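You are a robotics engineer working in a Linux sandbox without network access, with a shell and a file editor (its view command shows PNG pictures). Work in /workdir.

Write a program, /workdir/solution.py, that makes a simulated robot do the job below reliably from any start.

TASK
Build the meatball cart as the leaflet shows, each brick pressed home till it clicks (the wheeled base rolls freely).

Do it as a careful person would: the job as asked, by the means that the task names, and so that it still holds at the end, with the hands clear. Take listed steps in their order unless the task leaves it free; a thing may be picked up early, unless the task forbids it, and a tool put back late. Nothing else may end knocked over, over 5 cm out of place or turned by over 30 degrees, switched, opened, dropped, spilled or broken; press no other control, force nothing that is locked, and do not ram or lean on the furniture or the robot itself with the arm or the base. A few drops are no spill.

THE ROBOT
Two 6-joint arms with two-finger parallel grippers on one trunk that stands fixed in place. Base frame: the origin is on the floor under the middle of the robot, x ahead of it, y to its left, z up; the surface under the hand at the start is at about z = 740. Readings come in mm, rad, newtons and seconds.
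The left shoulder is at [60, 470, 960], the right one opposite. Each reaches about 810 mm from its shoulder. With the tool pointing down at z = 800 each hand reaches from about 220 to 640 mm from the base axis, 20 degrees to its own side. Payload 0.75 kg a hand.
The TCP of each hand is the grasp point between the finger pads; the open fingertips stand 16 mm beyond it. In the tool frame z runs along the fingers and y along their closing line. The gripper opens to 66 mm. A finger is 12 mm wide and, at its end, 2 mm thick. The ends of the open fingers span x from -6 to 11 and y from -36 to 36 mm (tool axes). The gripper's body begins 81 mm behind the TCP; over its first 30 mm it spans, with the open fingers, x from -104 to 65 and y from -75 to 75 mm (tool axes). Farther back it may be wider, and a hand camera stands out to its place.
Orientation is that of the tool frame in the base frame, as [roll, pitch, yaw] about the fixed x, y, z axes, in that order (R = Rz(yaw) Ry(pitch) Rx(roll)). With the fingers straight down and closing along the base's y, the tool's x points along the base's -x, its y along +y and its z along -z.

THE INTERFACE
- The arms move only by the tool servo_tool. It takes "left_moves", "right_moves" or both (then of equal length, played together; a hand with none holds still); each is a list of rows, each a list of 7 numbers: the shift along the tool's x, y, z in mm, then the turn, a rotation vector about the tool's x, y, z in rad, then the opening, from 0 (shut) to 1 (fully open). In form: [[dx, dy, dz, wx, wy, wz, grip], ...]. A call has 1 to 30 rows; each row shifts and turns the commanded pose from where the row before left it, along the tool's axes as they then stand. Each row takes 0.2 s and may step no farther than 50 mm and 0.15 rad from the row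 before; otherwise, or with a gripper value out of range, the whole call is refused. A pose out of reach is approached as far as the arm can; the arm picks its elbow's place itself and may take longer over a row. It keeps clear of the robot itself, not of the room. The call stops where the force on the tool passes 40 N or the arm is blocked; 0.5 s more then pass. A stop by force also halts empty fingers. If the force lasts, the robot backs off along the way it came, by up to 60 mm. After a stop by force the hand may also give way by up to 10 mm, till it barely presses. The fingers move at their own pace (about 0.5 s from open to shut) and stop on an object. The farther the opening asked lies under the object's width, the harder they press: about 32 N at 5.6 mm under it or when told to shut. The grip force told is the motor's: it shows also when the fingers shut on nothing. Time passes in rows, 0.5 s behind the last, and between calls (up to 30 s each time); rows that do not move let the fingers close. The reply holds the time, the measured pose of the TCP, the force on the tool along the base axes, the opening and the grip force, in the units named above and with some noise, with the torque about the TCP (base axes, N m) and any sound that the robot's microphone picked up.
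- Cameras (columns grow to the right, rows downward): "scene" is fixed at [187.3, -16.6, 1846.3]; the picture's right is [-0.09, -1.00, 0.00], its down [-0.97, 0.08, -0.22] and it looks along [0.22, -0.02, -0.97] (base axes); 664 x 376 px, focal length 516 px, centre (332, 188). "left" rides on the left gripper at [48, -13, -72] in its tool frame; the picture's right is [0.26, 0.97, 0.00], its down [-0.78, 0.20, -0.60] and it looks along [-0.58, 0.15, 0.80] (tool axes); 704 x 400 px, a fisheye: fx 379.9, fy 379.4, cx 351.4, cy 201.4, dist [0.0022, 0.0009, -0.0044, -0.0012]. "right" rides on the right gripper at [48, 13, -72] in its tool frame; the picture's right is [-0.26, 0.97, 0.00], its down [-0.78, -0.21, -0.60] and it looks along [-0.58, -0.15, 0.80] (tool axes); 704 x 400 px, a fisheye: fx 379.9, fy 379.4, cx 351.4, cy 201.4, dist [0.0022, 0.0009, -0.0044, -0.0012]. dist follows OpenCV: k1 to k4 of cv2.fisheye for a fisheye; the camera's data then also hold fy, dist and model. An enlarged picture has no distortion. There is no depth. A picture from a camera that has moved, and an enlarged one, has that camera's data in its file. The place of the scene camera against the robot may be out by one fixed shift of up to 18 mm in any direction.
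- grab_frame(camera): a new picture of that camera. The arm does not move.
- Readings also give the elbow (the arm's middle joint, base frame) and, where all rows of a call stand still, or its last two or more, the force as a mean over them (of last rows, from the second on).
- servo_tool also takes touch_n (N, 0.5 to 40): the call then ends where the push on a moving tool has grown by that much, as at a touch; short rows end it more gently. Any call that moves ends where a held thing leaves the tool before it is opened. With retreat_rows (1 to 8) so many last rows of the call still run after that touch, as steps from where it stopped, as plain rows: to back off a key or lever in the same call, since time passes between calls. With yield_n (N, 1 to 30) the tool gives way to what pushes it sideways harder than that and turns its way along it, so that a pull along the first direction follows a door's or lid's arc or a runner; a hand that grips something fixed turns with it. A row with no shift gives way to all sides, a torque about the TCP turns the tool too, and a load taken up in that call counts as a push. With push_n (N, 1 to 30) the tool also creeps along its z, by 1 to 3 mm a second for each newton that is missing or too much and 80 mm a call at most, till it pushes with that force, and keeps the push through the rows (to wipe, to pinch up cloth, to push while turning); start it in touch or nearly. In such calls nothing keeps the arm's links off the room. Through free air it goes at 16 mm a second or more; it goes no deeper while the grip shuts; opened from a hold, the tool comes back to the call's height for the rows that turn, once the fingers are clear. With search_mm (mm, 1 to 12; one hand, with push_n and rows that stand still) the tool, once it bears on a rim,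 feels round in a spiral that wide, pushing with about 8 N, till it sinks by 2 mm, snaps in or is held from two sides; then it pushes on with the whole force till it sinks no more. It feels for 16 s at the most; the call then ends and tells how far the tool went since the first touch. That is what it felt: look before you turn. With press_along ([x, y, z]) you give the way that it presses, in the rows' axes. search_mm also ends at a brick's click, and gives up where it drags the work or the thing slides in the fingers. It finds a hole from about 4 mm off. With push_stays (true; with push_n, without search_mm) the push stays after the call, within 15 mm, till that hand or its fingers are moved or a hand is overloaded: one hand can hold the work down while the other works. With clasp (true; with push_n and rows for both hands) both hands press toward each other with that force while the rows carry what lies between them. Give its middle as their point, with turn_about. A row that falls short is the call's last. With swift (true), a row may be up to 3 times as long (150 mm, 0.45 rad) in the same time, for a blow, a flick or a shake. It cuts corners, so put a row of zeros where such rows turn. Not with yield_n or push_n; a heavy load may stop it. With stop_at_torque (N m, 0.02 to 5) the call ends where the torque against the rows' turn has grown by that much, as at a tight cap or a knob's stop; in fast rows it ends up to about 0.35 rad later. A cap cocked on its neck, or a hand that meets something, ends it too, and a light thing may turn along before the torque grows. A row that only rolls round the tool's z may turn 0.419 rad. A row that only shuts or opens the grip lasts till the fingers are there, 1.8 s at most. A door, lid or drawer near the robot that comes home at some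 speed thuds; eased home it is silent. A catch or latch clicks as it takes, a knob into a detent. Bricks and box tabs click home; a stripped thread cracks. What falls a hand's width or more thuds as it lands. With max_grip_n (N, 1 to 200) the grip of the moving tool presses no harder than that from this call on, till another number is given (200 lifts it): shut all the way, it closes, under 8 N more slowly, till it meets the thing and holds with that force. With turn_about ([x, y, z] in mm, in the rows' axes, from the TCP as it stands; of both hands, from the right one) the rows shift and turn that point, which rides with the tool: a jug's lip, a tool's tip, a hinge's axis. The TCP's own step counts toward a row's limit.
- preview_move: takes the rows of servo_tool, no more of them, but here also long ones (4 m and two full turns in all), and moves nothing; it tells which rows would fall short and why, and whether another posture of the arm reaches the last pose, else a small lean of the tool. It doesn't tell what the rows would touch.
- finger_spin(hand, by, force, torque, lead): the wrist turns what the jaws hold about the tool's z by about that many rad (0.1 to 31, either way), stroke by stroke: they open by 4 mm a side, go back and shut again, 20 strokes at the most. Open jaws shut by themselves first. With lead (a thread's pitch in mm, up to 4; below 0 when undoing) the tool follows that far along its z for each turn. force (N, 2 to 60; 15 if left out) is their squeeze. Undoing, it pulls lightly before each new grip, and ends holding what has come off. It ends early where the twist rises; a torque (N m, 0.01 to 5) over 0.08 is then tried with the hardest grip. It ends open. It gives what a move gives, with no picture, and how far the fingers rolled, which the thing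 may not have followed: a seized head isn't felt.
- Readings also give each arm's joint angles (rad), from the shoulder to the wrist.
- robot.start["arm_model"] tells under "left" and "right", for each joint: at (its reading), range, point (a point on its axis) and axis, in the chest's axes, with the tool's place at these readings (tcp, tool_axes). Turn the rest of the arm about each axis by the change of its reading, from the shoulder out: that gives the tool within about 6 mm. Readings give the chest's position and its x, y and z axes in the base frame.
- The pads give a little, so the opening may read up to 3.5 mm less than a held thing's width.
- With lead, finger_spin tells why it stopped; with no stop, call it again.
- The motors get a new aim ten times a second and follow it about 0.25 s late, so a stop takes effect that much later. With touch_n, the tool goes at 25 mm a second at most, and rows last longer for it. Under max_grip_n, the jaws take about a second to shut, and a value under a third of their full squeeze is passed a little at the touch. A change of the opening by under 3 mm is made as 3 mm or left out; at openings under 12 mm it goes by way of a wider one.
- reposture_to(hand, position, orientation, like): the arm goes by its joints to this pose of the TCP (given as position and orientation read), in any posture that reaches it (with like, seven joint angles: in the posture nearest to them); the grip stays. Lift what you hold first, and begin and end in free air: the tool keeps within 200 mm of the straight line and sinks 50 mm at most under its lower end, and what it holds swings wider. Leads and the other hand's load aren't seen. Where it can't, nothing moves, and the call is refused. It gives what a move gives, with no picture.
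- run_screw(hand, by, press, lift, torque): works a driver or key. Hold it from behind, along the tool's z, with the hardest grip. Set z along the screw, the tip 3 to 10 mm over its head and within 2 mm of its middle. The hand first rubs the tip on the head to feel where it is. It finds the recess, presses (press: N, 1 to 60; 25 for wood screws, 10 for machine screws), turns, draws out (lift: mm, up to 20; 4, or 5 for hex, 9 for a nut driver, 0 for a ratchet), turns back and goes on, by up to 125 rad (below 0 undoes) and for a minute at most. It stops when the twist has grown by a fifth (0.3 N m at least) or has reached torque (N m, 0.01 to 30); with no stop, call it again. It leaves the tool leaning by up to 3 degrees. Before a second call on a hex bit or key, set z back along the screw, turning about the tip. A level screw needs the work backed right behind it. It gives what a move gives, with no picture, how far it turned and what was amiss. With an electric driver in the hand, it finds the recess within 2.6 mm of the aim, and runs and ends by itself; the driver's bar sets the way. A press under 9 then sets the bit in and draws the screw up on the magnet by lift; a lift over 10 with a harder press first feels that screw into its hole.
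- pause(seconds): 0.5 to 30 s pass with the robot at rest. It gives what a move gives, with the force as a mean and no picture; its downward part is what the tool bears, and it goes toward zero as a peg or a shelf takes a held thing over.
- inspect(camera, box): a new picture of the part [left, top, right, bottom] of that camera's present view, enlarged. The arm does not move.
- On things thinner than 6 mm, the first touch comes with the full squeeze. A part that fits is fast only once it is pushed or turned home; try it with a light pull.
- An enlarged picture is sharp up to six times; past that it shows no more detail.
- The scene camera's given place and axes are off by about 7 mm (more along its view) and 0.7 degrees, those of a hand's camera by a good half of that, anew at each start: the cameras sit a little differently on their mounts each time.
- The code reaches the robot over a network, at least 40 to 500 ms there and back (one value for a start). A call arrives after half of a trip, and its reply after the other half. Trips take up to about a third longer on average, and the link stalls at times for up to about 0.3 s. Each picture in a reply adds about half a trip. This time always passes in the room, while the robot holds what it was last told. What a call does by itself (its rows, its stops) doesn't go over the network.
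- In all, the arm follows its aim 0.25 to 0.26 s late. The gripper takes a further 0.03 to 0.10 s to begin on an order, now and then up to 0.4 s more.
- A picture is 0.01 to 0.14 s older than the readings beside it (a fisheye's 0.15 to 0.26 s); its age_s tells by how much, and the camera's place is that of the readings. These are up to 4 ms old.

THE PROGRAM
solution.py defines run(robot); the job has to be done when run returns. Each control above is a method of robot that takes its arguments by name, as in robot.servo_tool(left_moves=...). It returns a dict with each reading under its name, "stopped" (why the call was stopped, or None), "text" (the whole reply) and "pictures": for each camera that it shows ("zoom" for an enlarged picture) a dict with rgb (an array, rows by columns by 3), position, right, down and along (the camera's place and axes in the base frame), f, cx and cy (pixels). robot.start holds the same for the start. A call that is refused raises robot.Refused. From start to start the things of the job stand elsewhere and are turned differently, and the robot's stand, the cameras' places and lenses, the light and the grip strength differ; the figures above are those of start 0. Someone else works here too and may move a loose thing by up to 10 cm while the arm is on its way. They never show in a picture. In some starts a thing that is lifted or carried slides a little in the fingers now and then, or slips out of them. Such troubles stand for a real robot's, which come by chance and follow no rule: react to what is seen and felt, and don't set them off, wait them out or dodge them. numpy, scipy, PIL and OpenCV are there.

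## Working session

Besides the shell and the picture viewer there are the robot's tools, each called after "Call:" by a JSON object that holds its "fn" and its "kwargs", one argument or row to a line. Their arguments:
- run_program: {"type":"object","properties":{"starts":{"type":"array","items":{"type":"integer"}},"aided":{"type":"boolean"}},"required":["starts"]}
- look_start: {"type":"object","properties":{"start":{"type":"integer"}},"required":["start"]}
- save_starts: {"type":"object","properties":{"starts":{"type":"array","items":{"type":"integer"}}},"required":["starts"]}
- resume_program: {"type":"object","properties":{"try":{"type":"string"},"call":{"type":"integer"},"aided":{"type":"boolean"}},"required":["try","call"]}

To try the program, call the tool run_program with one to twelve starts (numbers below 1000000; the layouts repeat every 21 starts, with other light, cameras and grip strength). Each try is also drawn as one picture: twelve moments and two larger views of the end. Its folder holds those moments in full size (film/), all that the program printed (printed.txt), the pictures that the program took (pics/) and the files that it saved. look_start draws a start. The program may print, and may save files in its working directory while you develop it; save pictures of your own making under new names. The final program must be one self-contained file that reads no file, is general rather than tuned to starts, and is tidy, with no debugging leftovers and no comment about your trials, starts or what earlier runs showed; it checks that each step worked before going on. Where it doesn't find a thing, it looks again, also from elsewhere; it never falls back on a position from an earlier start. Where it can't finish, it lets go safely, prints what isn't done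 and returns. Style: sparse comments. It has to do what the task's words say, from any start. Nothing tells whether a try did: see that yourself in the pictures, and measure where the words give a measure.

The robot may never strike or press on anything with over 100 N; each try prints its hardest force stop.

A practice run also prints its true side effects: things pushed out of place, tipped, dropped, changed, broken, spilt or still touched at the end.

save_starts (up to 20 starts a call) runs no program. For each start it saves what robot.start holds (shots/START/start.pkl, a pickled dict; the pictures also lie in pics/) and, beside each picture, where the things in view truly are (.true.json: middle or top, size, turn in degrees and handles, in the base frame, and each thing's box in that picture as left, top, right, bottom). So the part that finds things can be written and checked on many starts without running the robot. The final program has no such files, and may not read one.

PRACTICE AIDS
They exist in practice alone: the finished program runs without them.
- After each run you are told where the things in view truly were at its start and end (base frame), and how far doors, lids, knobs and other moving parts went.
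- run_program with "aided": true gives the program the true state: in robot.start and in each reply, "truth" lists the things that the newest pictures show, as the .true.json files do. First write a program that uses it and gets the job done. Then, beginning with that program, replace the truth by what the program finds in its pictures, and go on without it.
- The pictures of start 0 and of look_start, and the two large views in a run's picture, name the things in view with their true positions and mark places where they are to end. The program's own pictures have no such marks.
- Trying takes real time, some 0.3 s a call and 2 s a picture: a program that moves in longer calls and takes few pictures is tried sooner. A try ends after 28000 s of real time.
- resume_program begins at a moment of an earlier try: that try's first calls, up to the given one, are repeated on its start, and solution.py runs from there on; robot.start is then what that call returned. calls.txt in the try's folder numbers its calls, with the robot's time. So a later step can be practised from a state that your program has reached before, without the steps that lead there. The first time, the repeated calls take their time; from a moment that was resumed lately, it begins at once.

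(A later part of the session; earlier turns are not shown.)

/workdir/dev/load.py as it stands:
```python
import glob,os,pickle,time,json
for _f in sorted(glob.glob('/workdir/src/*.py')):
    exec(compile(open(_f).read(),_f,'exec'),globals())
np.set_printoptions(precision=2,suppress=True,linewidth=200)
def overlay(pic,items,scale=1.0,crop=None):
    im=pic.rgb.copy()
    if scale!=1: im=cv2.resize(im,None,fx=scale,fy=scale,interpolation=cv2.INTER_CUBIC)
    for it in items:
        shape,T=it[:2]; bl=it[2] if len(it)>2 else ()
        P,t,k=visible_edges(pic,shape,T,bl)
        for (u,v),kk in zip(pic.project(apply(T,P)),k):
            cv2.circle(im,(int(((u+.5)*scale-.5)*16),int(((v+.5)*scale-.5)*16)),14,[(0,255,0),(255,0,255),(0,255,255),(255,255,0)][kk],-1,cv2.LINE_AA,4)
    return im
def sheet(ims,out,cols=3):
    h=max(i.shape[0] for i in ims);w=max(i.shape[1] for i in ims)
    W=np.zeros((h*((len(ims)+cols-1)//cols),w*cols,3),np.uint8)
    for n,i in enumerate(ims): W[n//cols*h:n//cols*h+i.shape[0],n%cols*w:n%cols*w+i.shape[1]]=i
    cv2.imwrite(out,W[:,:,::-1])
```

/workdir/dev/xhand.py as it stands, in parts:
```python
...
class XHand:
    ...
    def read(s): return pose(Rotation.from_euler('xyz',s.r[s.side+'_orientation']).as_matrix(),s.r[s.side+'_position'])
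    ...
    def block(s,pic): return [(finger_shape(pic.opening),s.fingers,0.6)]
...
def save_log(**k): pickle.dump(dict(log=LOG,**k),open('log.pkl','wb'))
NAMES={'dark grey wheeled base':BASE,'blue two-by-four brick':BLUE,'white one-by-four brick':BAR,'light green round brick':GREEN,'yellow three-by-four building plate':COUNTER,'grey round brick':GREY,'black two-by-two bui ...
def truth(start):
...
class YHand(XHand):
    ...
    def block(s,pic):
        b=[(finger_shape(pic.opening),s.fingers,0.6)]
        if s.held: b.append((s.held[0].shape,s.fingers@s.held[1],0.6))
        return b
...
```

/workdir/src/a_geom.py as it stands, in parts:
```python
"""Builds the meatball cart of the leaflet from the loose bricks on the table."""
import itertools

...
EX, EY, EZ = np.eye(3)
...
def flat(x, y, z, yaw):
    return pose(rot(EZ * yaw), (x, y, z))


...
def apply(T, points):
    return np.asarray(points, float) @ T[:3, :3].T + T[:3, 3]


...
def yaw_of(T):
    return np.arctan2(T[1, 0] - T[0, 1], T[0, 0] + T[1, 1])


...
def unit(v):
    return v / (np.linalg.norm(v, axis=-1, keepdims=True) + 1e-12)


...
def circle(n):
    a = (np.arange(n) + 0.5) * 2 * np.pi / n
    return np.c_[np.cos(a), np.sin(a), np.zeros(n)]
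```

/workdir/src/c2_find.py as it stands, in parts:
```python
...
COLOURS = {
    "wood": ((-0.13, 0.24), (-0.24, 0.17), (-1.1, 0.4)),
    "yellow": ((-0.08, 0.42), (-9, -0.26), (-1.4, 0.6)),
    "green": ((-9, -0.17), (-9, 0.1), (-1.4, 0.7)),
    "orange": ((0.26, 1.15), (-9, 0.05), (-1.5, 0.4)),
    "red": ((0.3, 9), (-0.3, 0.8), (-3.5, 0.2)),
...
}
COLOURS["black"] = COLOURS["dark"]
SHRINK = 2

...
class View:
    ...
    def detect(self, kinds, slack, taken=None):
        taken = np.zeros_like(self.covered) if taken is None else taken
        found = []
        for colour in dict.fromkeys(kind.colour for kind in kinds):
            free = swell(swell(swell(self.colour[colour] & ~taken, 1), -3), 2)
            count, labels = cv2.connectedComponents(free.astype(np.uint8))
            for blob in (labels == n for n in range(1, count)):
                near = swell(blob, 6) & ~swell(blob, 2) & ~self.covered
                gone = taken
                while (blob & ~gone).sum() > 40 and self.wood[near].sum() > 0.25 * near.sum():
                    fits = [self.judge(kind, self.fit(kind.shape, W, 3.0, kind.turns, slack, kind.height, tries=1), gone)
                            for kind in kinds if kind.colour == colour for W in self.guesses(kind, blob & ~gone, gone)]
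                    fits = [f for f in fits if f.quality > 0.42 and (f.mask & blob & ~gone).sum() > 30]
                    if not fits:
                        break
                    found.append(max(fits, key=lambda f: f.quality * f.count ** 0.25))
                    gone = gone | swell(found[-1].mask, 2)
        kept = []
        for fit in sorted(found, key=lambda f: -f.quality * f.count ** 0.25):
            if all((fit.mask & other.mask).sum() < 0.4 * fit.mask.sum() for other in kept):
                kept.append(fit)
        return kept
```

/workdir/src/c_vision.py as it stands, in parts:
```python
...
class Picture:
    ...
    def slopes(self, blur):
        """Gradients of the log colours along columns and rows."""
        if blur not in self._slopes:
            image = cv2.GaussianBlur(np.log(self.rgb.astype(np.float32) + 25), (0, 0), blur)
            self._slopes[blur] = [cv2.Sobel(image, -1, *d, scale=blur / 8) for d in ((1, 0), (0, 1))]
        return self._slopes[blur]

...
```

```bash
cd /workdir; df -h /workdir /tmp | cat; du -sh runs; cat runs/011_start0/calls.txt | head -12; cat > src/b_shapes.py <<'E'


# ---------------------------------------------------------------- the parts

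PITCH, BRICK, PLATE, PLAY = 16.0, 19.2, 6.4, 0.2
STUD_R, HOLE_R, STUD_H = 4.7, 2.75, 4.3
DECK, WHEEL_R, AXLE = 31.6, 14.5, 49.0
EDGE, HOLE, RIM, FOOT = range(4)


class Shape:
    """Convex solids and upright cylinders, with samples along their edges."""

    def __init__(self):
        self.hulls, self.planes = [], []
        self.cylinders = np.zeros((0, 5))
        self.points, self.tangents = np.zeros((0, 3)), np.zeros((0, 3))
        self.kinds = np.zeros(0, int)

    def add_edge(self, points, tangents, kind=EDGE):
        self.points = np.vstack([self.points, points])
        self.tangents = np.vstack([self.tangents, np.broadcast_to(tangents, np.shape(points))])
        self.kinds = np.r_[self.kinds, np.broadcast_to(kind, len(points))]

    def add_line(self, a, b, kind=EDGE):
        a, b = np.array(a, float), np.array(b, float)
        n = max(2, int(np.linalg.norm(b - a) / 1.6))
        self.add_edge(a + np.outer((np.arange(n) + 1) / (n + 1), b - a), unit(b - a), kind)

    def add_ring(self, centre, radius, kind, n=12):
        self.add_edge(centre + radius * circle(n), np.cross(EZ, circle(n)), kind)

    def add_hull(self, corners):
        self.hulls.append(np.array(corners, float))
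        self.planes.append(np.unique(ConvexHull(corners).equations.round(5), axis=0))

    def add_prism(self, outline, half_width):
        """A convex outline of (x, z) points, drawn out along y."""
        self.add_hull([(x, y, z) for x, z in outline for y in (-half_width, half_width)])
        floor = min(z for _, z in outline)
        for (x0, z0), (x1, z1) in zip(outline, outline[1:] + outline[:1]):
            self.add_line((x0, -half_width, z0), (x0, half_width, z0), FOOT if z0 == floor else EDGE)
            for y in (-half_width, half_width):
                self.add_line((x0, y, z0), (x1, y, z1), FOOT if z0 == z1 == floor else EDGE)

    def add_stud(self, x, y, z):
        self.cylinders = np.vstack([self.cylinders, (x, y, STUD_R, z, z + STUD_H)])
        self.add_ring((x, y, z + STUD_H), HOLE_R, HOLE)
        self.add_ring((x, y, z + STUD_H), STUD_R, RIM)

    def add_shape(self, other, T):
        for corners in other.hulls:
            self.add_hull(apply(T, corners))
        c = other.cylinders.copy()
        c[:, :2] = c[:, :2] @ T[:2, :2].T + T[:2, 3]
        c[:, 3:] += T[2, 3]
        self.cylinders = np.vstack([self.cylinders, c])
        self.add_edge(apply(T, other.points), other.tangents @ T[:3, :3].T, other.kinds)

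    def hides(self, eye, points, grow=-0.12):
        """Which points lie behind the solids, as seen from the eye."""
        ray = points - eye
        hidden = np.zeros(len(points), bool)
        with np.errstate(divide="ignore", invalid="ignore"):
            for planes in self.planes:
                slope = ray @ planes[:, :3].T
                t = (grow - planes[:, :3] @ eye - planes[:, 3]) / np.where(slope == 0, 1e-12, slope)
                enter = np.where(slope < 0, t, 0).max(1)
                hidden |= enter < np.where(slope >= 0, t, 1).min(1).clip(max=1)
            if len(self.cylinders):
                c, ray = self.cylinders, ray[~hidden]
                off = eye[:2] - c[:, :2]
                a = (ray[:, :2] ** 2).sum(1)[:, None]
                b = ray[:, :2] @ off.T
                root = np.sqrt(b * b - a * ((off ** 2).sum(1) - (c[:, 2] + grow) ** 2))
                t0, t1 = (c[:, 3] - grow - eye[2]) / ray[:, 2:], (c[:, 4] + grow - eye[2]) / ray[:, 2:]
                enter = np.maximum((-b - root) / a, np.minimum(t0, t1)).clip(min=0)
                leave = np.minimum((-b + root) / a, np.maximum(t0, t1)).clip(max=1)
                hidden[~hidden] = (enter < leave).any(1)
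        return hidden

    def edges(self, eye):
        """The edge samples that face the eye, with the flanks of round bodies."""
        points, tangents, kinds = [self.points], [self.tangents], [self.kinds]
        for x, y, r, z0, z1 in self.cylinders[self.cylinders[:, 2] > STUD_R + 1]:
            d = eye[:2] - (x, y)
            if np.linalg.norm(d) > r + 1:
                z = np.linspace(z0 + 1, z1 - 1, 11)
                for side in (-1, 1):
                    a = np.arctan2(d[1], d[0]) + side * np.arccos(r / np.linalg.norm(d))
                    points.append(np.outer(z, EZ) + (x + r * np.cos(a), y + r * np.sin(a), 0))
                    tangents.append(np.tile(EZ, (len(z), 1)))
                    kinds.append(np.full(len(z), EDGE))
        points, tangents, kinds = np.vstack(points), np.vstack(tangents), np.concatenate(kinds)
        seen = ~self.hides(eye, points)
        return points[seen], tangents[seen], kinds[seen]


def placed_blocks(blocks, T):
    """Blocks are rounded posts: x, y, yaw, two half sizes, corner radius, top."""
    blocks = np.array(blocks, float)
    blocks[:, :2] = blocks[:, :2] @ T[:2, :2].T + T[:2, 3]
    blocks[:, 2] += yaw_of(T)
    blocks[:, 6] += T[2, 3]
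    return blocks


def block_gaps(points, blocks):
    """The distance of every point from every block."""
    x, y, yaw, a, b, r, top = blocks.T
    dx, dy = points[:, :1] - x, points[:, 1:2] - y
    u = np.abs(dx * np.cos(yaw) + dy * np.sin(yaw)) - a + r
    v = np.abs(dy * np.cos(yaw) - dx * np.sin(yaw)) - b + r
    side = np.hypot(u.clip(min=0), v.clip(min=0)) + np.maximum(u, v).clip(max=0) - r
    above = points[:, 2:] - top
    return np.hypot(side.clip(min=0), above.clip(min=0)) + np.maximum(side, above).clip(max=0)


class Kind:
    """A sort of part; its frame lies in the middle of its underside, x along nx."""

    def __init__(self, name, colour, form, nx, ny, height):
        self.name, self.colour, self.form = name, colour, form
        self.nx, self.ny, self.height = nx, ny, height
        self.half = a, b = np.array([nx, ny]) * PITCH / 2 - PLAY
        self.period = 2 * np.pi if form == "slope" else np.pi / 2 if nx == ny else np.pi
        self.turns = np.array([-2, 0, 2]) / np.hypot(a, b)
        self.shape = shape = Shape()
        self.bulk = shape.hulls
        self.blocks = [(0, 0, 0, a, b, 0, height)]
        if form == "round":
            shape.cylinders = np.array([(0, 0, a, 0, height)])
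            shape.add_ring((0, 0, height), a, EDGE, 24 * nx)
            shape.add_ring((0, 0, 0), a, FOOT, 24 * nx)
            self.bulk = [np.vstack([a * circle(20), a * circle(20) + EZ * height])]
            self.blocks = [(0, 0, 0, a, a, a, height)]
            self.turns = np.arange(-4, 5) * np.pi / 18 if nx > 1 else np.zeros(1)
        elif form == "slope":
            shape.add_prism([(-a, 0), (a, 0), (a, 3.4), (-8, height), (-a, height)], b)
        else:
            low = height - PLATE if form == "base" else 0
            shape.add_prism([(-a, low), (a, low), (a, height), (-a, height)], b)
        if form == "base":
            tyre = WHEEL_R * circle(16)[:, [0, 2, 1]]
            for x, side in itertools.product((-AXLE, AXLE), (-1, 1)):
                shape.add_hull(np.vstack([tyre + (x, side * y, WHEEL_R) for y in (33, 45)]))
                self.blocks.append((x, side * 39, 0, WHEEL_R, 6, 0, 2 * WHEEL_R))
        self.studs = [((i - (nx - 1) / 2) * PITCH, (j - (ny - 1) / 2) * PITCH)
                      for i in range(1 if form == "slope" else nx) for j in range(ny)]
        for x, y in self.studs:
            shape.add_stud(x, y, height)
            self.blocks.append((x, y, 0, STUD_R, STUD_R, STUD_R, height + STUD_H))

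    def joined(self, kind, T):
        """This assembly with one more part."""
        whole = copy.deepcopy(self)
        whole.name, whole.colour = "cart", "any"
        whole.period = 2 * np.pi
        whole.height = max(self.height, T[2, 3] + kind.height)
        blocks, shape = placed_blocks(kind.blocks, T), whole.shape
        bare = (block_gaps(shape.points, blocks[:1])[:, 0] > 1) | (shape.points[:, 2] < T[2, 3] + 1) | (shape.kinds % FOOT == 0)
        shape.points, shape.tangents, shape.kinds = shape.points[bare], shape.tangents[bare], shape.kinds[bare]
        shape.add_shape(kind.shape, T)
        whole.bulk = [*self.bulk, *(apply(T, corners) for corners in kind.bulk)]
        whole.blocks = np.vstack([self.blocks, blocks])
        return whole


BASE = Kind("wheeled base", "dark", "base", 8, 4, DECK)
BLUE = Kind("blue 2x4 brick", "blue", "box", 4, 2, BRICK)
BAR = Kind("white 1x4 brick", "white", "box", 4, 1, BRICK)
GREEN = Kind("green round brick", "green", "round", 2, 2, BRICK)
COUNTER = Kind("yellow 3x4 plate", "yellow", "box", 4, 3, PLATE)
GREY = Kind("grey round brick", "grey", "round", 2, 2, BRICK)
LID = Kind("black 2x2 plate", "dark", "box", 2, 2, PLATE)
BOWLS = Kind("white round brick", "white", "round", 2, 2, BRICK)
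ORANGE = Kind("orange 2x2 brick", "orange", "box", 2, 2, BRICK)
CHILLI = Kind("red 1x1 round brick", "red", "round", 1, 1, BRICK)
SOY = Kind("brown 1x1 round brick", "brown", "round", 1, 1, BRICK)
WINDOW = Kind("window frame", "white", "box", 4, 1, 2 * BRICK)
ROOF = Kind("red 2x8 plate", "red", "box", 8, 2, PLATE)
RIDGE = Kind("white 2x2 brick", "white", "box", 2, 2, BRICK)
SLOPE = Kind("red sloped brick", "red", "slope", 3, 2, BRICK)
LAMP = Kind("yellow round brick", "yellow", "round", 2, 2, BRICK)


def seat(along, across, plates, quarter_turns=0):
    """A part's pose on the base: its middle in studs from the corner stud, its level in plates."""
    return flat((along - 3.5) * PITCH, (across - 1.5) * PITCH, DECK + plates * PLATE, quarter_turns * np.pi / 2)


# The leaflet: step, part, place.
LEAFLET = [
    (2, BLUE, seat(0.5, 1.5, 0, 1)), (2, BLUE, seat(6.5, 1.5, 0, 1)),
    (3, BAR, seat(3.5, 0, 0)), (3, GREEN, seat(3.5, 2.5, 0)),
    (4, COUNTER, seat(1, 1.5, 3, 1)), (4, COUNTER, seat(6, 1.5, 3, 1)),
    (5, GREY, seat(3.5, 2.5, 3)), (5, LID, seat(3.5, 2.5, 6)),
    (6, BOWLS, seat(5.5, 0.5, 4)), (6, ORANGE, seat(1.5, 1.5, 4)),
    (7, CHILLI, seat(2, 0, 4)), (7, SOY, seat(5, 3, 4)),
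    (8, WINDOW, seat(0, 1.5, 4, 1)), (8, WINDOW, seat(7, 1.5, 4, 1)),
    (9, ROOF, seat(3.5, 1.5, 10)),
    (10, RIDGE, seat(3.5, 1.5, 11)), (10, SLOPE, seat(1, 1.5, 11, 2)), (10, SLOPE, seat(6, 1.5, 11)),
    (11, LAMP, seat(3.5, 1.5, 14)),
]
STOCK = [BASE] + [kind for _, kind, _ in LEAFLET]
KINDS = list(dict.fromkeys(STOCK))
E
sed -i 's/^import itertools/import copy\nimport itertools/' src/a_geom.py
python3 - <<'E'
p='/workdir/src/c_vision.py';s=open(p).read()
s=s.replace('''        """Gradients of the log colours along columns and rows."""
        if blur not in self._slopes:
            image = cv2.GaussianBlur(np.log(self.rgb.astype(np.float32) + 25), (0, 0), blur)
            self._slopes[blur] = [cv2.Sobel(image, -1, *d, scale=blur / 8) for d in ((1, 0), (0, 1))]
''','''        """Gradients of the colours along columns and rows, as a share of the brightness nearby."""
        if blur not in self._slopes:
            image = cv2.GaussianBlur(self.rgb.astype(np.float32), (0, 0), blur)
            level = cv2.blur(cv2.dilate(image, np.ones((9, 9))), (3, 3)) + 15
            self._slopes[blur] = [cv2.Sobel(image, -1, *d, scale=blur / 8) / level for d in ((1, 0), (0, 1))]
''')
open(p,'w').write(s)
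p='/workdir/src/c2_find.py';s=open(p).read()
s=s.replace('COLOURS["black"] = COLOURS["dark"]\n','').replace("self.wood[near].sum()","self.colour[\"wood\"][near].sum()")
open(p,'w').write(s)
E
mv src/c2_find.py src/cc_find.py; ls src; python3 dev/t16.py 0 | grep -E "time|1x1|black|base"
```

```text
Filesystem      Size  Used Avail Use% Mounted on
/dev/vda        252G  2.0G   80G   3% /
/dev/vda        252G  2.0G   80G   3% /
449M	runs
1 1.2 s servo_tool
2 3.8 s servo_tool
3 4.9 s servo_tool
4 6.9 s servo_tool
5 8.3 s servo_tool
6 8.4 s inspect
7 10.4 s servo_tool
8 10.5 s inspect
9 12.6 s servo_tool
10 12.7 s inspect
11 14.5 s servo_tool
12 14.6 s inspect
a_geom.py
b_shapes.py
c_vision.py
cc_find.py
d_arm.py
0 left time 0.5
1 left time 0.8
2 left time 1.4
    black 2x2 plate        q 0.65 sup 0.65 paint 1.00 share 0.91 [574.49   0.52 762.57] [-0.26  0.42 -0.97] NOT wheeled base 55.0
3 left time 1.2
    wheeled base           q 0.66 sup 0.86 paint 0.97 share 0.47 [519.42 -11.8  751.89] [-0.25  0.41 -0.94]  8.0
    brown 1x1 round brick  q 0.82 sup 0.82 paint 0.98 share 1.00 [417.75 -97.48 723.95] [ 0.4  -0.12 -1.72]  27.0
    red 1x1 round brick    q 0.74 sup 0.74 paint 1.00 share 0.73 [270.28 166.91 727.32] [ 0.78  0.37 -0.97]  10.0
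4 left time 0.9
    red 1x1 round brick    q 0.84 sup 0.84 paint 0.92 share 1.00 [274.16 161.92 721.72] [ 1.29  0.23 -1.53]  16.0
    brown 1x1 round brick  q 0.84 sup 0.84 paint 0.96 share 1.00 [ 423.91 -104.49  723.91] [ 0.38 -0.1  -1.61]  36.0
5 right time 0.5
6 right time 0.3
7 right time 1.0
    brown 1x1 round brick  q 0.91 sup 0.91 paint 0.92 share 0.86 [403.56 -85.75 722.99] [ 0.34 -0.14 -1.56]  13.0
    black 2x2 plate        q 0.68 sup 0.68 paint 0.88 share 1.00 [ 458.07 -160.35  730.19] [-0.16  0.32 -2.09]  17.0
    wheeled base           q 0.47 sup 0.54 paint 0.98 share 0.57 [516.09 -19.83 724.17] [-0.23  0.41 -1.13]  16.0
8 right time 1.2
    wheeled base           q 0.93 sup 0.93 paint 0.98 share 0.89 [522.21 -25.22 735.32] [-0.25  0.43 -0.98]  21.0
    black 2x2 plate        q 0.77 sup 0.77 paint 0.80 share 1.00 [ 463.74 -164.94  744.04] [-0.12  0.26 -1.87]  21.0
    brown 1x1 round brick  q 0.82 sup 0.82 paint 0.98 share 1.00 [416.89 -89.09 723.36] [ 0.38 -0.13 -1.62]  19.0
9 right time 0.9
    red sloped brick       q 0.83 sup 0.83 paint 1.00 share 1.00 [364.42   2.56 728.54] [ 1.13  0.38 -1.  ] NOT brown 1x1 round brick 87.0
    red 1x1 round brick    q 0.88 sup 0.88 paint 0.97 share 1.00 [275.8  159.83 722.61] [ 1.61  0.27 -2.29]  19.0
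    brown 1x1 round brick  q 0.74 sup 0.74 paint 0.94 share 1.00 [432.06 -89.35 723.82] [ 0.36 -0.17 -1.6 ]  30.0
```

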